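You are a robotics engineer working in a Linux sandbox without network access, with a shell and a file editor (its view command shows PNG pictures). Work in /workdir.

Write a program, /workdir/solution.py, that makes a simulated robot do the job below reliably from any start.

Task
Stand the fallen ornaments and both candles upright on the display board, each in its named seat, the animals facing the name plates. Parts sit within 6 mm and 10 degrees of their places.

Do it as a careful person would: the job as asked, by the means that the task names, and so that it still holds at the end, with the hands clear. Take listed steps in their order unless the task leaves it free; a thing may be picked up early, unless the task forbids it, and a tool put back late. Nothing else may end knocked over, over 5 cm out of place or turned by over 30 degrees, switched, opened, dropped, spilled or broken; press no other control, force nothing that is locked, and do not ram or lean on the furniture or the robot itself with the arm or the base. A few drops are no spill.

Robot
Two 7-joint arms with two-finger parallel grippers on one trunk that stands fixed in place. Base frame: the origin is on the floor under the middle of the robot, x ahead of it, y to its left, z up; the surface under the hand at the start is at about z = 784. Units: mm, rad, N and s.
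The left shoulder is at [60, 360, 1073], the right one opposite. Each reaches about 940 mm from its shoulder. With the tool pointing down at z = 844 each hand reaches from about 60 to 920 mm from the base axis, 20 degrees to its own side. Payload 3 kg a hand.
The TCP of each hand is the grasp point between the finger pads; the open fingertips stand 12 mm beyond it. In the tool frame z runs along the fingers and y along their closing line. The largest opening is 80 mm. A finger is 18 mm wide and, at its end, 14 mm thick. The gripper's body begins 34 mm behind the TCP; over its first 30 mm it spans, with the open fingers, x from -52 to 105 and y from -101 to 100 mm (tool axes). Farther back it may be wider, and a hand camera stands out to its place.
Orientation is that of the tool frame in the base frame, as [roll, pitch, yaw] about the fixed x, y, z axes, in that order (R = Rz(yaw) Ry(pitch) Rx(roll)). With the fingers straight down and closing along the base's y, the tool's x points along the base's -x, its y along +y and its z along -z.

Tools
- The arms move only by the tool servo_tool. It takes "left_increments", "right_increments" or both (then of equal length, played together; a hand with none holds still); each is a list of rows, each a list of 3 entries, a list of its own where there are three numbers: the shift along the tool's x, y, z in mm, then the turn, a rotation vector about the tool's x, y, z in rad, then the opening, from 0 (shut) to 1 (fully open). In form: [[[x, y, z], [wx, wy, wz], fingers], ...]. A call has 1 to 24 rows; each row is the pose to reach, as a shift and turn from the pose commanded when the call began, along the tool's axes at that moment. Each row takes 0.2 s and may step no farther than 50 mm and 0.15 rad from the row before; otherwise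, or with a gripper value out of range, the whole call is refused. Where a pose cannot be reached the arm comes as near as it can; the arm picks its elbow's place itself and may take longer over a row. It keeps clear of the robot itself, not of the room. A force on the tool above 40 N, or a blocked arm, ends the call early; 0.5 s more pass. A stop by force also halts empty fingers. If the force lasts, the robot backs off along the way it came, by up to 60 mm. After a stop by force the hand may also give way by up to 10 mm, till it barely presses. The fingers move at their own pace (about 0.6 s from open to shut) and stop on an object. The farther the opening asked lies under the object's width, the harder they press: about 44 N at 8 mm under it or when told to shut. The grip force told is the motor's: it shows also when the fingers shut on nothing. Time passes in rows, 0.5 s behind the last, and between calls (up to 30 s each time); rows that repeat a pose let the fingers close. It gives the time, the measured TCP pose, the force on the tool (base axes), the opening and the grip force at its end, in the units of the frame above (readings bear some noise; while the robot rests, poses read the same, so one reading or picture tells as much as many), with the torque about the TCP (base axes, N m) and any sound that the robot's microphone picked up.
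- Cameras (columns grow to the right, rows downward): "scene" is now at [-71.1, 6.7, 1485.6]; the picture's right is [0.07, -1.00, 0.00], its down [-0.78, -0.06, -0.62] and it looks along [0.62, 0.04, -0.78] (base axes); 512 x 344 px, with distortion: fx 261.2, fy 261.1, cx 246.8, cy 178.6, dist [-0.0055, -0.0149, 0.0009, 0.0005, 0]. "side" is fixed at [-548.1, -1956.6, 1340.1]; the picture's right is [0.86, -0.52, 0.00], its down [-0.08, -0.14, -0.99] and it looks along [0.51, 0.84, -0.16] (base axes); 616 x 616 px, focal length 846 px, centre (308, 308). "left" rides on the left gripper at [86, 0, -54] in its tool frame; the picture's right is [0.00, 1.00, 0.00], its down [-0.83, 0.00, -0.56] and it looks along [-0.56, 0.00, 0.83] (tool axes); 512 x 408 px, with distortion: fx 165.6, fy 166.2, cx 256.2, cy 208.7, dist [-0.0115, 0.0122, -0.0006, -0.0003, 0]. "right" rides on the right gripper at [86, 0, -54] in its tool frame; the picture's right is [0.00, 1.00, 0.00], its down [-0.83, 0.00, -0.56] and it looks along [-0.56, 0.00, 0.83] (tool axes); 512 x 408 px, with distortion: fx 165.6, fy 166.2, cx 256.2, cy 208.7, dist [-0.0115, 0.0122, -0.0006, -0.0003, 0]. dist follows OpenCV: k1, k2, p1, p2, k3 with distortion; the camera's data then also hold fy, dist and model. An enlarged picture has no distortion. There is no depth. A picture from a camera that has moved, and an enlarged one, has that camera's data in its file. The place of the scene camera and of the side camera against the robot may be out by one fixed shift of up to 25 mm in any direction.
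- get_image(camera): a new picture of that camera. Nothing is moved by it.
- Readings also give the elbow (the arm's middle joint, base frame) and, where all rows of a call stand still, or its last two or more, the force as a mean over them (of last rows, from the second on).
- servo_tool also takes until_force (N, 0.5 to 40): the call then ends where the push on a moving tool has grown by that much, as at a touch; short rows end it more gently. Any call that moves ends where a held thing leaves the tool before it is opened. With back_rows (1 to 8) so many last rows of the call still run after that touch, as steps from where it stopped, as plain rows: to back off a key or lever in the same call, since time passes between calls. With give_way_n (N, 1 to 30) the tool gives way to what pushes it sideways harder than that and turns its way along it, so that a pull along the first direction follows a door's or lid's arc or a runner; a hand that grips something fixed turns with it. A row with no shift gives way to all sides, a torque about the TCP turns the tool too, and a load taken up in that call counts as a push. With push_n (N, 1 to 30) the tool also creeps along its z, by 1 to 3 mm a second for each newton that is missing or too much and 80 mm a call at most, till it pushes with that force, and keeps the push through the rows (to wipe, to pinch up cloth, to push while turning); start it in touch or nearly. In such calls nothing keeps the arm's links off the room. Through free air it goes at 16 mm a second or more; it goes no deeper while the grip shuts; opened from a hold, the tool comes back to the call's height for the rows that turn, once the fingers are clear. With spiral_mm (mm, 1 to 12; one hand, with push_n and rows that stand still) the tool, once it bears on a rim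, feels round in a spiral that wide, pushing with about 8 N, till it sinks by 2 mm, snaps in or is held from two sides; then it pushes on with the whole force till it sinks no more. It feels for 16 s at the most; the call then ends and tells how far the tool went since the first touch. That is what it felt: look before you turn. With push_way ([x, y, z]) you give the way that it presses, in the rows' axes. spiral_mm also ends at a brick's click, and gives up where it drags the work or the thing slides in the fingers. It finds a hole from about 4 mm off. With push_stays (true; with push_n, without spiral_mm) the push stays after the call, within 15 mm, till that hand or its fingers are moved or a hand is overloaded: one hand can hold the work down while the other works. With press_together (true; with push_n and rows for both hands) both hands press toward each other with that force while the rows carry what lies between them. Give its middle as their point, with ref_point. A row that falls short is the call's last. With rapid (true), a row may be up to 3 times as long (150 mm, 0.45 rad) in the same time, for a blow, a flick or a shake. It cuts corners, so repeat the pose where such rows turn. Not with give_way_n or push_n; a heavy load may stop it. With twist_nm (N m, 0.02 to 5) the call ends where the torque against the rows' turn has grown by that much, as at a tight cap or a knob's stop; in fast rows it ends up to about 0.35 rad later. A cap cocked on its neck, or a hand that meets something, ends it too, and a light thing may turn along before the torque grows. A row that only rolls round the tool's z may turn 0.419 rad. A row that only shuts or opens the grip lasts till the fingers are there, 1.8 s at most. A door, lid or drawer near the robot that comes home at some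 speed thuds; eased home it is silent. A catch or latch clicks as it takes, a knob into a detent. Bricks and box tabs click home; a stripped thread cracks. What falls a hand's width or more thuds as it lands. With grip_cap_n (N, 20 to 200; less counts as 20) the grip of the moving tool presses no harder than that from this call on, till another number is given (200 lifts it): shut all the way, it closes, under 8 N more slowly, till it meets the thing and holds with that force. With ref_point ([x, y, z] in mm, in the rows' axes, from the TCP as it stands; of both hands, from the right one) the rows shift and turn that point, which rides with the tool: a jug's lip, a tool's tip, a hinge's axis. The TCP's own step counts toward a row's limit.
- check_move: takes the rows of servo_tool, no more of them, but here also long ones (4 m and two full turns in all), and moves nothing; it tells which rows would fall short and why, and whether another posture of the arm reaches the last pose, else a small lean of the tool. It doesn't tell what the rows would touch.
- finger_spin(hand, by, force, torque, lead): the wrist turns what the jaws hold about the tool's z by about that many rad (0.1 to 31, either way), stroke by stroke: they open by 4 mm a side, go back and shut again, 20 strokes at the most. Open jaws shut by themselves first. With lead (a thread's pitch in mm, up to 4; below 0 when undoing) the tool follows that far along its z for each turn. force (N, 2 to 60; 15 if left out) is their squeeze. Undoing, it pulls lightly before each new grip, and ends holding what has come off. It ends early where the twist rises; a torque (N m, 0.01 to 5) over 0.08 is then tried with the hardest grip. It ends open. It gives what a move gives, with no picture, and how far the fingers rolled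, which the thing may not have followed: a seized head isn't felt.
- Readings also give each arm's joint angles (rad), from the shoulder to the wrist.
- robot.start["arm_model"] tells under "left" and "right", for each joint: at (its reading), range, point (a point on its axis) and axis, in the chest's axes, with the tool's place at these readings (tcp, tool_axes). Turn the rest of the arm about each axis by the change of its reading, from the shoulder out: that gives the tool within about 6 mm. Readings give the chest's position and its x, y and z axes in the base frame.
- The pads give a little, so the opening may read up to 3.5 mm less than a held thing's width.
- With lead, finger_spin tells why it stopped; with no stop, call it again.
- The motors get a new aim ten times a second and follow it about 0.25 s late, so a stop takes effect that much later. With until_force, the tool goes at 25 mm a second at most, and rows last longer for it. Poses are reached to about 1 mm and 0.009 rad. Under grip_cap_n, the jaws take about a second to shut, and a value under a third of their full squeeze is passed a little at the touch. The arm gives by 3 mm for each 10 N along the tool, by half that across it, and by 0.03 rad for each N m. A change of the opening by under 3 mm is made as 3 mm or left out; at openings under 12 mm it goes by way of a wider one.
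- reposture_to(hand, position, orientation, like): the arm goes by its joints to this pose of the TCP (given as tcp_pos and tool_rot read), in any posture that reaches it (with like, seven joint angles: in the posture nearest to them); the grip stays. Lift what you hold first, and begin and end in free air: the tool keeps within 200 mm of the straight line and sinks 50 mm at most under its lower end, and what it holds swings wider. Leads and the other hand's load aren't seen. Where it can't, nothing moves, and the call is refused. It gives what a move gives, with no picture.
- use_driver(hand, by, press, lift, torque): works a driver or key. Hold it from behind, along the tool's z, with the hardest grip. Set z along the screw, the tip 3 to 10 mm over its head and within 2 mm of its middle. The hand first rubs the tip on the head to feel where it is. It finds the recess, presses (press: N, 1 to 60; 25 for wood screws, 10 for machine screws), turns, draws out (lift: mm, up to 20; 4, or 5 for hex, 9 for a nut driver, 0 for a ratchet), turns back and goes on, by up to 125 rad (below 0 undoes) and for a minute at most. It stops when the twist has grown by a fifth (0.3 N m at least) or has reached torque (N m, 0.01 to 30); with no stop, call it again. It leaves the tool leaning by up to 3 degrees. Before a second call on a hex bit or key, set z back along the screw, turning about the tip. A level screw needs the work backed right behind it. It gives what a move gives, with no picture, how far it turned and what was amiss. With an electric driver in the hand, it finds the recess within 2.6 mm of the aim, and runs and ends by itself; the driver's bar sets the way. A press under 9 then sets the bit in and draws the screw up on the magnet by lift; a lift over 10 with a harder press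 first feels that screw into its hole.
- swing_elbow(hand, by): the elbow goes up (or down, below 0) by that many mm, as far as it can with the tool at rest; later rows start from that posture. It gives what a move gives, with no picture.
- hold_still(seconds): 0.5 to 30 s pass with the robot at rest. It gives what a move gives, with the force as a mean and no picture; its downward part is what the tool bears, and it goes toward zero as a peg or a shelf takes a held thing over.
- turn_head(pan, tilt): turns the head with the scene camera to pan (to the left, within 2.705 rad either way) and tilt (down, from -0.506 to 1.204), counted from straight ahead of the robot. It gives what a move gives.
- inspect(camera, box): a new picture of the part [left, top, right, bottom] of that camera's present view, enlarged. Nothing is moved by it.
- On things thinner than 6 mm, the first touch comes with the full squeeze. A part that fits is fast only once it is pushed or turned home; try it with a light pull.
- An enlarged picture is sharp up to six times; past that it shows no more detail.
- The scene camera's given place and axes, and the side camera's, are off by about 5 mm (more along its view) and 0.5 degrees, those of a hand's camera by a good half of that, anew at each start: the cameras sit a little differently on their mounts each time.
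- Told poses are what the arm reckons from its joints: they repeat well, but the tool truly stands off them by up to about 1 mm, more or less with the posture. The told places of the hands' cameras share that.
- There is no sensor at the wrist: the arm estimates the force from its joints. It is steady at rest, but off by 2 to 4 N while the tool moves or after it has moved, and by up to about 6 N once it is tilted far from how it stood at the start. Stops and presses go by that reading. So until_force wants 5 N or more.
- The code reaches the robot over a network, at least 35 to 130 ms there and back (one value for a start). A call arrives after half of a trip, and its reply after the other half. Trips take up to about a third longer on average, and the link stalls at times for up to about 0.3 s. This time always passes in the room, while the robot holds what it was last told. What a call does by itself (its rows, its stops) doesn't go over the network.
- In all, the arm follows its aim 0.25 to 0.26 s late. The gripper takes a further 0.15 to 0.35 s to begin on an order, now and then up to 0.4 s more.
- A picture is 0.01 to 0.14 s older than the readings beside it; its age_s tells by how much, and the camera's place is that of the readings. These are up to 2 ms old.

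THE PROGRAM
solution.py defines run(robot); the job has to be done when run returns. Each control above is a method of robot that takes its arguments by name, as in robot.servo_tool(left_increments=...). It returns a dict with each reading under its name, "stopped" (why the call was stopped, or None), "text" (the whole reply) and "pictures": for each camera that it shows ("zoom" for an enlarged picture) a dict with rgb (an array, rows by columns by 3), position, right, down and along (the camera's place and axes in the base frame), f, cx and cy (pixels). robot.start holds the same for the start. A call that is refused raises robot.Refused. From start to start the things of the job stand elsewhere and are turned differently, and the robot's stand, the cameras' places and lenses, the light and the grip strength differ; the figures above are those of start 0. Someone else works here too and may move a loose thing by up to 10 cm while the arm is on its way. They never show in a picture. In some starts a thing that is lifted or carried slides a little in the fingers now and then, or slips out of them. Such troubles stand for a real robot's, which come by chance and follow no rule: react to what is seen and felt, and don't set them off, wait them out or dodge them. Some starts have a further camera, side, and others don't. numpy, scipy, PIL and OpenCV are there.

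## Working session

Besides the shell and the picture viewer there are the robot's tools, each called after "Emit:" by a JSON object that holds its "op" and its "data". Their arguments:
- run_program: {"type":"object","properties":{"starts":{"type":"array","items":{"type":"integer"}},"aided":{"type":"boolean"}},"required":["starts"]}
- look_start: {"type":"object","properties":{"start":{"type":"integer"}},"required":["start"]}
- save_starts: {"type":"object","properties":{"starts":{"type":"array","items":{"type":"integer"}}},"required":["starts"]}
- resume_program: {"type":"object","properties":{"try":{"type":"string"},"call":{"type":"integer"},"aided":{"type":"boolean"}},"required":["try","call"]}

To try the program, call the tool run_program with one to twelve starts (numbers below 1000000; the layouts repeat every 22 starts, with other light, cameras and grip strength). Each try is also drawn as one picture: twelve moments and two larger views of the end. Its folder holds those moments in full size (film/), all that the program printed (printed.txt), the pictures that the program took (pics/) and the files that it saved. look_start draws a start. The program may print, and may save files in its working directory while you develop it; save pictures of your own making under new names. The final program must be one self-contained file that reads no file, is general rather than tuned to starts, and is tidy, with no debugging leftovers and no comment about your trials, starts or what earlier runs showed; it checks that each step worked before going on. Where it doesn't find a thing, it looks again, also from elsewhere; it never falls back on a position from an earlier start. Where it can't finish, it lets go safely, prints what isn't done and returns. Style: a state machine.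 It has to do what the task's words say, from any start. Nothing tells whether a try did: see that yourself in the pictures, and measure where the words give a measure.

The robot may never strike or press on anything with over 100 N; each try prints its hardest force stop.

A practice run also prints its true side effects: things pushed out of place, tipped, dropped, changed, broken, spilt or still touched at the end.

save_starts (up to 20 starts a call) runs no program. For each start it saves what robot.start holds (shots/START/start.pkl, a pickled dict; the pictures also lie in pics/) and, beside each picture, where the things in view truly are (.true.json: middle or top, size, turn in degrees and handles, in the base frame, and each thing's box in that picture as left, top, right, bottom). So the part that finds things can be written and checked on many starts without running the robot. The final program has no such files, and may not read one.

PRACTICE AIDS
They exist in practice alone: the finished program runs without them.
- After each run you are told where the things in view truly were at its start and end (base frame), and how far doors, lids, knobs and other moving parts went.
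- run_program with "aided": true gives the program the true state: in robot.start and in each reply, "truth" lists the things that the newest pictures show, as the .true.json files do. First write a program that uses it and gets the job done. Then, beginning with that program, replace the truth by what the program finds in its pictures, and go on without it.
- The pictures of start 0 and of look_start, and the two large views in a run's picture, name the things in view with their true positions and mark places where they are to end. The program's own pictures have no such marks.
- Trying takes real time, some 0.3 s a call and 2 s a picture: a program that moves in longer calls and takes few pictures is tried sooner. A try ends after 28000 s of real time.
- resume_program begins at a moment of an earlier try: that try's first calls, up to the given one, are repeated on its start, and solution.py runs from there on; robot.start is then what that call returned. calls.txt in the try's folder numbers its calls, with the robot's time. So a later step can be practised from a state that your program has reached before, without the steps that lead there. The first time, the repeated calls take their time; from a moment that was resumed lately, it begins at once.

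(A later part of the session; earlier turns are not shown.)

```bash
cd /workdir && python3 - <<'E'
p='/workdir/src/70_plans.py'; s=open(p).read()
a=s.index("def plan_putting"); b=s.index("def mutual_gaps")
s=s[:a]+'''def plan_putting(hand, thing, grasp, rotation):
    """A reach that puts the held thing on the free table before the board, tilted as by the rotation."""
    cell, shape = hand.cell, thing.shape
    wanted = 240 if shape.leafy else np.clip(cell.free_seats(thing)[0].centre[1], -120, 120)
    sites = list(itertools.product((-150, -200), range(-240, 241, 80), range(0, 360, 30)))
    places = np.array([cell.board @ shape.resting(turn(Z, yaw) @ rotation, (x, y, -BOARD_THICKNESS)) for x, y, yaw in sites])
    costs = np.array([abs(y - wanted) / 300 + (-150 - x) / 150 for x, y, _ in sites])
    reach = plan_lowering(hand, thing, grasp, places, costs, 35)
    if reach:
        reach.seat, reach.place = None, places[reach.number]
    return reach


'''+s[b:]
s=s.replace("                return gives, takes, other\n","                gives.takes, gives.grasp = takes, other\n                gives.cost = (gives.cost + takes.cost) / 2\n                return gives\n")
s=s.replace('''    """Reaches for both hands to pass the held thing from one to the other, and the taker's grasp."""''','''    """The giver's reach to a meeting of the hands; with it come the taker's reach and grasp."""''')
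s+='''

def plan_onward(hand, thing, grasp, purpose):
    if purpose == "seat":
        return plan_seating(hand, thing, grasp)
    if purpose == "pass":
        return plan_pass(hand, thing, grasp)
    return plan_putting(hand, thing, grasp, np.eye(3) if purpose == "stand" else thing.rest)


def purpose_cost(shape, grasp, purpose):
    """What it costs to go on from this grasp: into the seat, by standing it up, by the other hand, or by laying it aside."""
    if purpose == "seat":
        return grasp.lean / 30 if seats_directly(shape, grasp) else np.inf
    if purpose == "stand":
        return 3 + float(crowding(grasp.headroom, STANDING_HEADROOM, 16))
    if purpose == "pass":
        return 3.5 + partners(shape, grasp)[0][0] if not shape.leafy and partners(shape, grasp) else np.inf
    return 12.0


def pick_obstacles(cell, thing):
    """What a hand must keep clear of to grip the thing, the ground that it lies on included."""
    ground = pose(None, (*thing.centre[:2], min(thing.shape.lowest(thing.pose), cell.ground(thing.centre) + 3)))
    return cell.obstacles(without=thing, more=[(ground, (-70, -70, -9), (70, 70, 0))])


def pick_options(cell, thing):
    """The grasps that there is room for: each with the thing's pose that it belongs to, its way in and its cost."""
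    shape, obstacles, options = thing.shape, pick_obstacles(cell, thing), []
    frames, floor = shape.variants(thing.pose), thing.shape.lowest(thing.pose)
    for grasp in shape.grasps:
        tools = frames @ grasp.tool
        lowest = apply(tools, Gripper.at(grasp.opening).points[:, :3])[..., 2].min(1)
        options += [(grasp, frames[k], tools[k]) for k in np.flatnonzero((lowest > floor + 1) & (tools[:, 2, 2] < 0.15))]
    if not options:
        return [], [], None, np.zeros(0)
    grasps, frames, tools = zip(*options)
    ways, openings = approaches(np.array(tools)), np.array([grasp.opening for grasp in grasps])
    costs, everything = np.array([grasp.cost for grasp in grasps]), cell.obstacles()
    for opening in set(openings):
        same = openings == opening
        passed = np.concatenate([ways[same], shifted(ways[same, -1:], Z * 30)], 1)
        costs[same] += crowding(clearance(obstacles, passed, opening), 1.5, 9)
        costs[same] += crowding(clearance(everything, ways[same, :1], opening), 4, 25) / 2
    return grasps, frames, ways, costs


def plan_pick(cell, thing, purposes):
    """The best reach to grip the thing for one of the purposes; with it come its grasp and purpose."""
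    grasps, frames, ways, costs = pick_options(cell, thing)
    best = None
    for purpose in purposes if np.isfinite(costs).any() else ():
        bound = best.cost if best else np.inf
        least = purpose_cost(thing.shape, None, purpose) if purpose == "lay" else 3 * (purpose != "seat")
        totals = np.array([cost + purpose_cost(thing.shape, grasp, purpose) if cost + least < bound else np.inf
                           for grasp, cost in zip(grasps, costs)])
        for hand in cell.hands.values():
            tried = set()
            for reach in reaches(hand, ways, totals, cell.obstacles(hand, parked=True)):
                grasp = grasps[reach.number]
                if len(tried) > 8 or (best and reach.cost > best.cost):
                    break
                onward = None if grasp in tried else plan_onward(hand, thing, grasp, purpose)
                tried.add(grasp)
                if onward:
                    reach.cost += onward.cost / 2
                    reach.grasp, reach.place, reach.purpose = grasp, frames[reach.number], purpose
                    best = reach if best is None or reach.cost < best.cost else best
                    break
    return best
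'''
open(p,'w').write(s)
p='/workdir/src/60_cell.py'; s=open(p).read()
s=s.replace("        self.seat = None\n","        self.rest = None\n        self.seat = None\n")
open(p,'w').write(s)
E
cat > dev/plan0.py <<'E'
BASE=None
def layout(n):
    global BASE
    if BASE is None:
        d=load_rec('016_start13'); BASE=d['views'][-1]['things'],json.load(open('/workdir/shots/13/pics/000_scene.true.json'))['things']
    c=Cell(FakeRobot(n)); T={}
    for f in glob.glob(f'/workdir/shots/{n}/pics/*.true.json'):
        for t in json.load(open(f))['things']: T[t['name'],t.get('tilt',0)<10]=t
    by=T['display board',True]['centre'][1]; c.board=pose(None,(518,by,801))
    for t,(name,p) in zip(c.things,BASE[0]):
        key={'spray':'room spray bottle','candle':'gold candle','flowers':'artificial flower pot'}.get(name,'toy '+name); up=p[2,2]>.7
        a=[x for x in BASE[1] if x['name']==key and (x['tilt']<10)==up][0]; b=T[key,up]
        t.pose=pose(turn(Z,b['yaw']-a['yaw']),b['centre'])@pose(None,-np.array(a['centre']))@p; t.rest=t.pose[:3,:3]
    F=T.get(('air freshener',True)); c.freshener=pose(None,(*F['centre'][:2],784) if F else (850,by+270,784))
    for h in c.hands.values(): c.robot.set(h.name,h.arm.outline(h.home[None])[0][0],h.home)
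    c.readings.update(c.robot.r); return c,F is not None
def say(r):
    return f"{r.hand.name[0]} {r.purpose} c{r.cost:.1f} at{r.grasp.tool[:3,3].round()} lean{r.grasp.lean:.0f}/{math.degrees(math.acos(-r.goal[2,2])):.0f} w{r.grasp.width:.0f}"
def play(n):
    c,F=layout(n); print('start',n,'freshener',F)
    for t in c.things:
        for k in range(3):
            t0=time.time(); r=plan_pick(c,t,('seat','stand','pass','lay'))
            if r is None: print('  ',t.name,'NO PLAN'); break
            o=plan_onward(r.hand,t,r.grasp,r.purpose); s=say(r)
            if r.purpose=='pass':
                s+=f" -> at{o.grasp.tool[:3,3].round()} lean{o.grasp.lean:.0f} pc{partners(t.shape,r.grasp)[0][0]:.1f} c{o.cost:.1f}"; o=plan_seating(r.hand.other,t,o.grasp)
            print('  ',t.name,s,f'on{o.cost:.1f} {time.time()-t0:.1f}s'); t.pose,t.seat=o.place,o.seat; t.rest=t.pose[:3,:3]
            if t.seat: break
for n in sys.argv[1:]: play(int(n))
E
tools/run.sh dev/plan0.py 0 13
```

```text
start 0 freshener False
   panda l lay c13.1 at[ 0. -6. 34.] lean100/3 w34 on0.5 1.4s
   panda l lay c12.9 at[ 0. -6. 34.] lean100/3 w34 on0.5 1.0s
   panda l lay c12.9 at[ 0. -6. 34.] lean100/3 w34 on0.5 0.9s
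   rhino r pass c8.7 at[ 1. -6. 32.] lean129/14 w34 -> at[-25.   0.  41.] lean20 pc2.3 c1.2 on1.0 1.7s
   lion l lay c13.3 at[-1. -6. 38.] lean90/11 w26 on0.9 1.3s
   lion l pass c7.0 at[ 2. -6. 38.] lean90/21 w26 -> at[-25.   0.  42.] lean20 pc1.2 c1.1 on0.7 1.6s
   spray l stand c4.4 at[ 0. -3. 59.] lean80/7 w35 on0.9 2.8s
   spray r seat c1.6 at[ 0.  0. 99.] lean0/0 w24 on1.1 0.3s
   candle l pass c5.9 at[ 0.  4. 26.] lean140/52 w49 -> at[ 0.  0. 43.] lean0 pc0.2 c1.3 on0.2 2.8s
   candle r seat c4.4 at[ 0.  0. 34.] lean0/2 w49 on0.4 31.0s
   tiger NO PLAN
   flowers r seat c5.6 at[-26.   0.  25.] lean84/2 w60 on3.8 0.1s
start 13 freshener True
   panda r lay c13.1 at[ 0. -6. 34.] lean100/3 w34 on0.5 0.8s
   panda r lay c13.0 at[ 0. -6. 34.] lean100/3 w34 on0.5 0.8s
   panda r lay c13.0 at[ 0. -6. 34.] lean100/3 w34 on0.5 0.8s
   rhino r pass c8.7 at[ 1. -6. 32.] lean129/14 w34 -> at[-25.   0.  41.] lean20 pc2.3 c1.2 on1.0 1.2s
   lion r lay c14.5 at[-1. -6. 38.] lean90/11 w26 on1.0 0.9s
   lion l pass c7.1 at[ 2. -6. 38.] lean90/21 w26 -> at[-25.   0.  42.] lean20 pc1.2 c1.0 on0.7 1.2s
   spray l stand c4.4 at[ 0. -3. 59.] lean80/7 w35 on0.9 1.2s
   spray r seat c1.5 at[ 0.  0. 99.] lean0/0 w24 on1.0 0.3s
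   candle l pass c5.3 at[ 0.  5. 27.] lean130/42 w49 -> at[ 0.  0. 50.] lean0 pc0.3 c1.1 on0.2 20.2s
   candle r seat c1.1 at[ 0.  0. 34.] lean0/2 w49 on0.4 2.7s
   tiger r lay c13.5 at[-2.  6. 38.] lean90/16 w28 on1.0 1.1s
   tiger l pass c5.9 at[-2.  3. 38.] lean90/26 w28 -> at[-31.  -1.  41.] lean20 pc1.2 c1.2 on0.5 2.0s
   flowers r seat c5.6 at[-26.   0.  25.] lean84/2 w60 on3.8 0.1s
```

```bash
cd /workdir && python3 - <<'E'
p='/workdir/src/35_shapes.py'; s=open(p).read()
s=s.replace('''for z in (46, 58, 69)] + [((0, 0, 96), X, (0,), 0.6)], folds=4)''','''for z in (46, 60, 73)], folds=4)''')
s=s.replace("folds=24,","folds=12,")
s=s.replace('''        count = 1 if self.leafy else self.folds
''','''        count = 1 if self.leafy else self.folds
        if self.discs and abs(frame[2, 2]) < 0.7:
            frame = tool_pose(frame[:3, 3], frame[:3, 2], Z)
''')
open(p,'w').write(s)
p='/workdir/src/70_plans.py'; s=open(p).read()
s=s.replace("SEAT_LEAN = 20","SEAT_LEAN = 41")
s=s.replace("[:min(4, np.isfinite(costs).sum())]","[:min(5, np.isfinite(costs).sum())]")
open(p,'w').write(s)
E
sed -i 's/^for n in sys.argv.*$//' dev/plan0.py; cat > /tmp/x.py <<'E'
c,F=layout(0)
for t in c.things[:-2]: t.seat=c.free_seats(t)[0]; t.pose=t.seat.poses(c.board)[0]
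tiger,pot=c.things[-2:]; pot.pose=SEATS[-1].poses(c.board)[3]; print(six(pot.pose))
P=SEATS[-2].poses(c.board)[0]; G=[g for g in tiger.shape.grasps if g.lean<75]; ob=c.obstacles(without=tiger)
tools=np.array([P@g.tool for g in G]); gap=clearance(ob,np.concatenate([descents(tools),approaches(tools)],1),40)
for k in np.argsort(-gap)[:12]: print(G[k].tool[:3,3].round(),G[k].tool[:3,2].round(2),G[k].tool[2,0].round(2),round(G[k].lean),gap[k].round(1))
for name in ('panda','rhino','lion','tiger'):
    c,F=layout(13); t=[t for t in c.things if t.name==name][0]; c.things[-1].pose=None
    grasps,frames,ways,costs=pick_options(c,t); res=[]; t0=time.time()
    for g,k in zip(grasps,costs):
        if np.isfinite(k) and partners(t.shape,g): res.append((k+partners(t.shape,g)[0][0],k,g,partners(t.shape,g)[0][1]))
    print(name,np.isfinite(costs).sum(),len(res),round(time.time()-t0,1))
    for a,k,g,o in sorted(res,key=lambda r:r[0])[:3]:
        print('   ',round(a,1),round(k,1),g.tool[:3,3].round(),g.tool[:3,2].round(2),'|',o.tool[:3,3].round(),o.tool[:3,2].round(2),round(o.cost,1),mutual_gaps(Gripper.at(g.width),Gripper.at(o.opening),(inverse(g.tool)@o.tool)[None],True))
E
cat dev/plan0.py /tmp/x.py > /tmp/y.py; tools/run.sh /tmp/y.py
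```

```text
[ 529.1 -332.6  795.     0.     0.    90. ]
[-36.  -1.  40.] [ 0.94  0.   -0.34] 0.94 70 6.3
[-33.  -1.  39.] [ 0.94  0.   -0.34] 0.94 70 3.5
[-36.  -1.  41.] [ 0.87  0.   -0.5 ] 0.87 60 -5.5
[-33.  -1.  40.] [ 0.87  0.   -0.5 ] 0.87 60 -5.7
[-23.  -1.  40.] [ 0.94  0.   -0.34] 0.94 70 -6.0
[-36.  -1.  41.] [ 0.87  0.   -0.5 ] -0.87 60 -7.5
[-35.  -1.  42.] [ 0.77  0.   -0.64] -0.77 50 -7.8
[-20.  -1.  39.] [ 0.94  0.   -0.34] 0.94 70 -7.8
[28.  0. 42.] [-0.77  0.   -0.64] 0.77 50 -8.0
[28.  0. 42.] [-0.77  0.   -0.64] -0.77 50 -8.0
[-33.  -1.  40.] [ 0.87  0.   -0.5 ] -0.87 60 -9.2
[-32.  -1.  40.] [ 0.77  0.   -0.64] -0.77 50 -10.5
panda 4 1 0.1
    3.7 0.4 [ 0. -6. 34.] [0.   0.98 0.17] | [28.  0. 40.] [-0.64  0.   -0.77] 0.6 [4.52]
rhino 8 0 0.1
lion 10 3 0.2
    5.6 2.1 [ 0. -6. 38.] [0. 1. 0.] | [-27.   0.  41.] [ 0.64  0.   -0.77] 0.6 [4.02]
    5.6 2.6 [-2. -6. 38.] [0.34 0.94 0.  ] | [11.  0. 42.] [-0.5   0.   -0.87] 0.3 [3.79]
    5.6 2.6 [-2. -6. 38.] [0.34 0.94 0.  ] | [11.  0. 42.] [-0.5   0.   -0.87] 0.3 [3.79]
tiger 10 8 0.3
    1.8 0.5 [-1.  6. 38.] [-0.34 -0.94  0.  ] | [-31.  -1.  41.] [ 0.34  0.   -0.94] 0.4 [9.97]
    2.5 0.3 [-2.  6. 38.] [-0.17 -0.98  0.  ] | [-32.  -1.  44.] [ 0.34  0.   -0.94] 0.6 [6.03]
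    2.9 1.4 [-2.  3. 38.] [-0.34 -0.94  0.  ] | [-32.  -1.  44.] [ 0.34  0.   -0.94] 0.6 [9.5]
```

```bash
cd /workdir && python3 - <<'E'
p='/workdir/src/35_shapes.py'; s=open(p).read()
s=s.replace("4 * math.ceil((width + 10) / 4)","2 * math.ceil((width + 9) / 2)")
open(p,'w').write(s)
p='/workdir/src/70_plans.py'; s=open(p).read()
a=s.index("    relative, giver = inverse(grasp.tool)"); b=s.index("def meeting_poses")
s=s[:a]+'''    relative, own = inverse(grasp.tool) @ tools, np.array([other.cost + other.lean / 30 for other in grasps])
    narrowest = Gripper.at(min(other.opening for other in grasps))
    least, found = own + crowding(mutual_gaps(Gripper.at(grasp.width), narrowest, relative), 2.5, 10), []
    for number in np.argsort(least)[:min(60, np.isfinite(least).sum())]:
        if len(found) > 1 and least[number] > found[1][0]:
            break
        other = grasps[number]
        cost = own[number] + crowding(passing_gap(grasp, other, relative[number]), 2.5, 10)
        if np.isfinite(cost):
            found = sorted(found + [(float(cost), Grasp(tools[number], other.width, other.cost))], key=lambda one: one[0])
    return found


'''+s[b:]
s=s.replace('''@functools.cache
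def takings''','''def passing_gap(given, taken, relative):
    """The least gap between the grippers while the taker comes in and the giver draws back."""
    coming = np.array([backed(relative, distance) for distance in (0, 12, 30, 60)])
    going = np.array([shifted(relative, Z * distance) for distance in (0, 12, 30, 60)])
    return min(mutual_gaps(Gripper.at(given.width), Gripper.at(taken.opening), coming, True).min(),
               mutual_gaps(Gripper.at(given.opening), Gripper.at(taken.width), going, True).min())


@functools.cache
def takings''')
s=s.replace('''        bound = best.cost if best else np.inf
        least = purpose_cost(thing.shape, None, purpose) if purpose == "lay" else 3 * (purpose != "seat")
        totals = np.array([cost + purpose_cost(thing.shape, grasp, purpose) if cost + least < bound else np.inf
                           for grasp, cost in zip(grasps, costs)])
''','''        bound = min(best.cost - PURPOSES[purpose] if best else np.inf, np.sort(costs)[:24][-1] if purpose == "pass" else np.inf)
        totals = np.array([cost + PURPOSES[purpose] + purpose_cost(thing.shape, grasp, purpose) if cost <= bound and cost < np.inf
                           else np.inf for grasp, cost in zip(grasps, costs)])
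''')
s=s.replace("return 3 + float(crowding(grasp.headroom","return float(crowding(grasp.headroom").replace("return 3.5 + partners","return partners").replace("    return 12.0\n","    return 0.0\n")
s=s.replace("MEETING_PLACES =",'''PURPOSES = {"seat": 0.0, "stand": 3.0, "pass": 3.5, "lay": 14.0}
MEETING_PLACES =''')
s=s.replace('''    """What it costs to go on from this grasp: into the seat, by standing it up, by the other hand, or by laying it aside."""''','''    """How ill a grasp suits a purpose: to seat the thing, stand it up, pass it to the other hand or lay it aside."""''')
open(p,'w').write(s)
E
sed -i '1,6d' /tmp/x.py; echo 'for n in (0,13,5): play(n)' >> /tmp/x.py; cat dev/plan0.py /tmp/x.py > /tmp/y.py; tools/run.sh /tmp/y.py
```

```text
panda 4 2 0.1
    3.3 0.4 [ 0. -6. 34.] [0.   0.98 0.17] | [-25.   0.  40.] [ 0.64  0.   -0.77] 0.5 [4.5]
    3.4 0.4 [ 0. -6. 34.] [0.   0.98 0.17] | [28.  0. 40.] [-0.64  0.   -0.77] 0.6 [4.52]
rhino 8 4 0.3
    4.1 0.5 [ 0. -7. 35.] [0.   0.94 0.34] | [-27.   0.  40.] [ 0.64  0.   -0.77] 0.6 [3.07]
    4.1 0.5 [ 0. -7. 35.] [0.   0.94 0.34] | [-27.   0.  40.] [ 0.64  0.   -0.77] 0.6 [3.07]
    4.1 0.5 [ 0. -7. 33.] [0.   0.87 0.5 ] | [-25.   0.  37.] [ 0.64  0.   -0.77] 0.4 [2.72]
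lion 10 4 0.2
    5.3 2.1 [ 0. -6. 38.] [0. 1. 0.] | [-27.   0.  41.] [ 0.64  0.   -0.77] 0.6 [4.05]
    5.7 2.1 [ 0. -3. 38.] [0. 1. 0.] | [-27.   0.  41.] [ 0.64  0.   -0.77] 0.6 [3.]
    6.2 2.6 [-2. -6. 38.] [0.34 0.94 0.  ] | [10.  0. 39.] [-0.5   0.   -0.87] 0.9 [3.03]
tiger 10 8 0.4
    1.7 0.5 [-1.  6. 38.] [-0.34 -0.94  0.  ] | [-31.  -1.  41.] [ 0.34  0.   -0.94] 0.4 [10.82]
    2.1 0.3 [-2.  6. 38.] [-0.17 -0.98  0.  ] | [-32.  -1.  44.] [ 0.34  0.   -0.94] 0.6 [6.37]
    2.7 1.4 [-2.  3. 38.] [-0.34 -0.94  0.  ] | [-32.  -1.  44.] [ 0.34  0.   -0.94] 0.6 [10.18]
start 0 freshener False
   panda r pass c7.9 at[ 0. -6. 34.] lean100/3 w34 -> at[-25.   0.  40.] lean40 pc2.9 c1.1 on1.3 1.3s
   rhino r pass c8.4 at[ 1. -6. 32.] lean129/14 w34 -> at[-25.   0.  41.] lean20 pc2.0 c1.3 on1.0 1.4s
   lion l pass c8.2 at[ 1. -6. 38.] lean90/12 w26 -> at[-26.   0.  42.] lean30 pc1.9 c1.1 on1.1 1.0s
   spray l stand c4.2 at[ 0. -3. 61.] lean80/7 w35 on0.6 2.1s
   spray l seat c1.4 at[ 0.  0. 80.] lean0/0 w35 on0.5 0.4s
   candle l pass c5.9 at[ 0.  4. 26.] lean140/52 w49 -> at[ 0.  0. 34.] lean0 pc0.1 c1.1 on0.2 2.9s
   candle l stand c4.0 at[ 0. -1. 43.] lean20/19 w50 on0.5 3.4sTraceback (most recent call last):
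  File "/tmp/all_3660.py", line 1853, in <module>
    for n in (0,13,5): play(n)
                       ~~~~^^^
  File "/tmp/all_3660.py", line 1839, in play
    o=plan_onward(r.hand,t,r.grasp,r.purpose); s=say(r)
                                                 ~~~^^^
  File "/tmp/all_3660.py", line 1832, in say
    return f"{r.hand.name[0]} {r.purpose} c{r.cost:.1f} at{r.grasp.tool[:3,3].round()} lean{r.grasp.lean:.0f}/{math.degrees(math.acos(-r.goal[2,2])):.0f} w{r.grasp.width:.0f}"
                                                                                                                            ~~~~~~~~~^^^^^^^^^^^^^^
ValueError: math domain error
```

```bash
cd /workdir && python3 - <<'E'
p='/workdir/src/35_shapes.py'; s=open(p).read()
s=s.replace("ALL_ROUND = range(0, 360, 10)","ALL_ROUND, HALF_ROUND = range(0, 360, 10), range(0, 181, 10)")
s=s.replace("X, ALL_ROUND, abs(z - 33)","X, HALF_ROUND, abs(z - 33)").replace("X, ALL_ROUND, abs(z - 46)","X, HALF_ROUND, abs(z - 46)")
open(p,'w').write(s)
p='/workdir/src/62_reach.py'; s=open(p).read()
a=s.index("def reaches("); b=s.index("def viewpoints")
s=s[:a]+'''def reaches(hand, ways, costs, obstacles, limit=192):
    """Yields those of the ways (n, k, 4, 4) that the arm can follow, roughly the cheapest first."""
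    order, waiting = np.argsort(costs)[:min(limit, np.isfinite(costs).sum())], []
    while len(order):
        batch, order = order[:24], order[24:]
        joints, effort = hand.arm.postures(ways[batch, -1])
        links = hand.arm.outline(joints.reshape(-1, 7))[1]
        effort += crowding(obstacles.ball_gap(links), 10, 45).reshape(effort.shape)
        effort += costs[batch, None] + 0.06 * np.abs(joints - hand.joints).sum(2)
        for number, postures, efforts in zip(batch, joints, effort):
            waiting += [(efforts[k], number, postures[k]) for k in np.argsort(efforts)[:min(3, np.isfinite(efforts).sum())]]
        waiting.sort(key=lambda one: one[0])
        while waiting and (not len(order) or waiting[0][0] < costs[order[0]] + 1):
            cost, number, posture = waiting.pop(0)
            path = hand.arm.follow(posture, ways[number])
            if path is None:
                continue
            tools, links = hand.arm.outline(path)
            own = ball_gaps(move_balls(tools, np.vstack([Gripper.at(OPENING).points, WRIST_BALLS])), hand.arm.column)
            if obstacles.ball_gap(links).min() > 8 and own.min() > 20:
                waiting = [one for one in waiting if one[1] != number]
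                yield Reach(hand, ways[number], path, cost, number)


'''+s[b:]
open(p,'w').write(s)
E
sed -i 's/math.acos(-r.goal\[2,2\])/math.acos(min(1,-r.goal[2,2]))/' dev/plan0.py; echo 'for n in sys.argv[1:]: play(int(n))' > /tmp/x.py; cat dev/plan0.py /tmp/x.py > /tmp/y.py; (tools/run.sh /tmp/y.py 0 1 2 3 4 5 6 7 8 9 10 > /tmp/a.txt 2>&1 & tools/run.sh /tmp/y.py 11 12 13 14 15 16 17 18 19 20 21 > /tmp/b.txt 2>&1; wait); head -12 /tmp/a.txt; cat /tmp/a.txt /tmp/b.txt | awk '/^start/{printf "\n%s %s: ",$2,$4; next} /NO PLAN/{printf "[%s NO] ",$1; next} /^   /{printf "%s %s%s %s %s|",substr($1,1,3),$2,substr($3,1,2),$4,$NF; next} {print}'
```

```text
start 0 freshener False
   panda r pass c7.9 at[ 0. -6. 34.] lean100/3 w34 -> at[-25.   0.  40.] lean40 pc2.9 c1.1 on1.3 1.9s
   rhino r pass c8.4 at[ 1. -6. 32.] lean129/14 w34 -> at[-25.   0.  41.] lean20 pc2.0 c1.3 on1.0 1.9s
   lion l pass c8.2 at[ 1. -6. 38.] lean90/12 w26 -> at[-26.   0.  42.] lean30 pc1.9 c1.1 on1.1 1.7s
   spray l stand c4.2 at[ 0. -3. 61.] lean80/7 w35 on0.6 1.4s
   spray l seat c1.4 at[ 0.  0. 80.] lean0/0 w35 on0.5 0.3s
   candle l pass c5.9 at[ 0. -4. 26.] lean140/52 w49 -> at[ 0.  0. 34.] lean0 pc0.1 c1.3 on0.2 1.6s
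   candle r seat c1.4 at[ 0. -1. 43.] lean10/9 w50 on0.8 1.5s
   tiger NO PLAN
   flowers r seat c5.6 at[-26.   0.  25.] lean84/2 w60 on3.8 0.2s
start 1 freshener False
   panda r pass c8.0 at[ 0. -6. 34.] lean100/3 w34 -> at[-25.   0.  40.] lean40 pc2.9 c1.1 on1.2 1.1s

0 False: pan rpa c7.9 1.9s|rhi rpa c8.4 1.9s|lio lpa c8.2 1.7s|spr lst c4.2 1.4s|spr lse c1.4 0.3s|can lpa c5.9 1.6s|can rse c1.4 1.5s|[tiger NO] flo rse c5.6 0.2s|
1 False: pan rpa c8.0 1.1s|rhi rpa c8.5 1.2s|lio lpa c6.8 0.8s|spr lst c4.1 0.7s|spr lse c1.3 0.3s|[candle NO] can lse c1.3 1.3s|[tiger NO] flo rse c5.6 0.1s|
2 False: pan rpa c8.0 1.2s|rhi rpa c9.4 1.2s|lio lpa c6.9 0.9s|spr lst c4.1 0.7s|spr lse c1.3 0.3s|can lpa c5.5 1.3s|can lse c1.3 1.2s|[tiger NO] flo rse c5.6 0.1s|
3 False: pan rpa c7.9 0.9s|[rhino NO] lio lpa c6.7 0.8s|spr lst c4.1 0.8s|spr lse c2.5 0.3s|can lpa c6.1 0.8s|can lse c1.3 1.2s|[tiger NO] flo rse c5.6 0.1s|
4 False: pan rpa c7.9 1.1s|[rhino NO] lio lpa c6.7 0.9s|spr lst c4.1 0.7s|spr lse c2.5 0.4s|[candle NO] can lse c1.3 1.3s|[tiger NO] flo rse c5.6 0.1s|
5 False: pan rpa c7.9 1.1s|[rhino NO] lio lpa c6.7 0.8s|spr lst c4.1 0.8s|spr lse c2.5 0.4s|[candle NO] can lse c1.3 1.5s|[tiger NO] flo rse c5.6 0.1s|
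6 False: pan rpa c7.9 0.9s|[rhino NO] lio lpa c6.7 0.7s|spr lst c4.1 0.7s|spr lse c2.5 0.3s|can lla c16.1 1.0s|can lse c2.8 0.3s|can lse c1.4 1.1s|[tiger NO] flo rse c5.6 0.1s|
7 False: pan rpa c8.0 1.1s|[rhino NO] lio lpa c6.8 0.9s|spr lst c4.3 0.8s|spr lse c2.5 0.4s|can lpa c5.6 1.4s|can lse c1.3 1.2s|[tiger NO] flo rse c5.6 0.1s|
8 False: pan rpa c8.0 1.2s|rhi rpa c8.7 1.2s|lio lpa c6.7 0.9s|spr lst c4.3 0.8s|spr lse c1.3 0.3s|can lpa c5.7 1.5s|can lse c0.9 1.2s|[tiger NO] flo rse c5.6 0.1s|
9 False: pan rpa c7.9 1.1s|[rhino NO] lio lpa c6.7 0.8s|spr lst c4.1 0.7s|spr lse c2.5 0.4s|can lpa c7.8 2.9s|can lse c1.3 1.1s|[tiger NO] flo rse c5.6 0.1s|
10 False: pan rpa c8.0 1.0s|rhi rpa c8.4 1.0s|lio lpa c6.8 0.7s|spr lst c4.1 0.6s|spr lse c1.3 0.2s|[candle NO] can lse c1.3 1.1s|[tiger NO] flo rse c5.6 0.1s|
11 False: pan rpa c7.9 1.9s|[rhino NO] lio lpa c6.7 1.8s|spr lst c4.1 1.4s|spr lse c2.5 0.4s|can lpa c5.2 3.4s|can lse c1.3 1.3s|[tiger NO] flo rse c5.6 0.2s|
12 True: pan rpa c7.8 1.1s|[rhino NO] lio lpa c8.1 0.8s|spr lst c4.2 1.0s|spr rse c1.5 0.2s|can rpa c7.7 2.4s|can rse c0.7 1.3s|[tiger NO] flo rse c5.6 0.1s|
13 True: pan rpa c7.8 1.1s|rhi rpa c8.6 1.3s|lio rpa c10.9 1.2s|spr lst c4.2 1.1s|spr rse c1.5 0.3s|can lpa c5.4 1.9s|can rse c1.2 1.2s|tig rla c15.6 1.1s|tig lpa c5.8 1.6s|flo rse c5.6 0.1s|
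14 False: pan rpa c8.0 1.1s|[rhino NO] lio lpa c6.7 0.8s|spr lst c4.1 0.8s|spr lse c2.5 0.4s|[candle NO] can lse c1.3 1.4s|[tiger NO] flo rse c5.6 0.1s|
15 False: pan rpa c7.9 1.1s|[rhino NO] lio lpa c6.7 0.8s|spr lst c4.2 0.8s|spr lse c2.5 0.4s|can lpa c8.0 1.6s|can lse c0.7 1.2s|tig lpa c6.8 0.9s|flo rse c5.6 0.1s|
16 False: pan rpa c7.9 1.1s|[rhino NO] lio lpa c6.7 0.8s|spr lst c4.1 0.7s|spr lse c2.5 0.4s|can lpa c7.5 1.1s|can lse c1.3 1.2s|[tiger NO] flo rse c5.6 0.1s|
17 False: pan rpa c8.0 1.1s|[rhino NO] lio lpa c6.7 0.8s|spr lst c4.1 0.8s|spr lse c2.5 0.4s|can lla c15.7 0.8s|can lse c2.8 0.3s|can lse c1.4 1.2s|[tiger NO] flo rse c5.6 0.1s|
18 False: pan rpa c7.9 1.1s|[rhino NO] lio lpa c6.8 0.8s|spr lst c4.1 0.7s|spr rse c2.1 0.3s|[candle NO] can lse c1.0 1.3s|[tiger NO] flo rse c5.6 0.1s|
19 False: pan rpa c8.0 0.7s|[rhino NO] lio lpa c6.7 0.8s|spr lst c4.3 0.7s|spr lse c2.2 0.4s|can lpa c7.8 1.0s|can lse c0.6 1.1s|[tiger NO] flo rse c5.7 0.1s|
20 False: pan rpa c7.8 1.0s|[rhino NO] lio lpa c8.1 0.7s|spr lst c4.2 0.8s|spr rse c1.5 0.2s|can rpa c5.3 1.5s|can rse c0.7 1.1s|[tiger NO] flo rse c5.6 0.1s|
21 False: pan rpa c7.9 1.0s|[rhino NO] lio lpa c6.7 0.7s|spr lst c4.1 0.7s|spr lse c2.5 0.3s|can lpa c5.3 0.9s|can lse c0.6 1.0s|[tiger NO] flo rse c5.6 0.1s|
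```

```bash
cd /workdir && cat > /tmp/x.py <<'E'
names=set()
for f in glob.glob('/workdir/shots/[0-9]/pics/*.true.json'):
    T=json.load(open(f))['things']; b=[t for t in T if 'board' in t['name']]
    for t in T:
        if b and t['centre'][1]-b[0]['centre'][1]<-400 and t['name'] not in names: names.add(t['name']); print(t['name'],np.array(t['centre'])-(518,b[0]['centre'][1],0),t.get('size'),t.get('yaw'))
c,F=layout(0); pot=c.things[-1]; B=move_balls(inverse(c.board),pot.balls); print('balls',(B[:,:3]-B[:,3:]).min(0),(B[:,:3]+B[:,3:]).max(0))
V=np.load('/workdir/tools/flowers.npy'); print(V.shape,V.dtype)
S=apply(inverse(c.board)@pot.pose,pot.shape.spheres[:,:3]); print(S)
for dx,dy,yaw in ((0,-40,0),(-10,-60,0),(-10,-80,0),(-10,-60,-10),(-10,-90,10),(-10,-40,-15)):
    out=[]
    for n in (0,3,4,5,9,11,12,14,19):
        c,F=layout(n); pot=c.things[-1]; p=pot.centre
        pot.pose=pose(turn(Z,yaw),p+(dx,dy,0))@pose(None,-p)@pot.pose; r=[]
        for t in (c.things[1],c.things[-2]):
            if t.name=='tiger':
                for o in c.things[:-2]: o.pose=None
            else: c.things[0].pose=None
            k=pick_options(c,t)[3]; r.append(k.min())
        out.append('%.1f/%.1f'%tuple(r))
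    B=move_balls(inverse(c.board),pot.balls); print(dx,dy,yaw,*out,'ymin',(B[:,1]-B[:,3]).min().round(),'xmax',(B[:,0]+B[:,3]).max().round())
E
cat dev/plan0.py /tmp/x.py > /tmp/y.py; tools/run.sh /tmp/y.py; ls runs/016_start0/ runs/016_start0/film | head -30
```

```text
balls [  95.54 -441.29  -24.92] [ 444.41 -152.35  211.33]
(94740, 3) float64
[[ 113.92 -190.42  -13.51]
 [ 109.41 -187.34   34.18]
 [  97.31 -233.75   36.03]
 [ 101.82 -236.84  -11.65]
 [ 189.33 -200.63  -14.98]
 [ 183.1  -196.37   50.99]
 [ 166.36 -260.57   53.56]
 [ 172.59 -264.84  -12.41]]
0 -40 0 0.5/0.3 1.3/0.4 1.3/0.5 1.3/0.3 0.5/0.3 0.5/0.3 0.5/0.5 0.5/0.5 1.3/0.2 ymin -481.0 xmax 444.0
-10 -60 0 0.5/0.3 0.5/0.2 0.7/0.5 1.3/0.3 0.5/0.3 0.5/0.3 0.5/0.5 0.5/0.5 0.9/0.2 ymin -501.0 xmax 434.0
-10 -80 0 0.5/0.3 0.5/0.2 0.5/0.5 0.5/0.3 0.5/0.3 0.5/0.3 0.5/0.5 0.5/0.5 0.5/0.2 ymin -521.0 xmax 434.0
-10 -60 -10 0.5/0.3 0.5/0.2 0.5/0.5 0.5/0.3 0.5/0.3 0.5/0.3 0.5/0.5 0.5/0.5 0.5/0.2 ymin -522.0 xmax 429.0
-10 -90 10 0.5/0.3 0.5/0.2 0.5/0.5 0.5/0.3 0.5/0.3 0.5/0.3 0.5/0.5 0.5/0.5 0.5/0.2 ymin -504.0 xmax 431.0
-10 -40 -15 0.5/0.3 0.5/0.2 0.5/0.5 0.5/0.3 0.5/0.3 0.5/0.3 0.5/0.5 0.5/0.5 0.5/0.2 ymin -510.0 xmax 423.0
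runs/016_start0/:
calls.txt
film
film.png
log.txt
pics
printed.txt
rec.pkl
solution.py

runs/016_start0/film:
00_0s.png
01_11s.png
02_26s.png
03_32s.png
04_47s.png
05_58s.png
06_71s.png
07_84s.png
08_98s.png
09_105s.png
10_119s.png
11_129s.png
```

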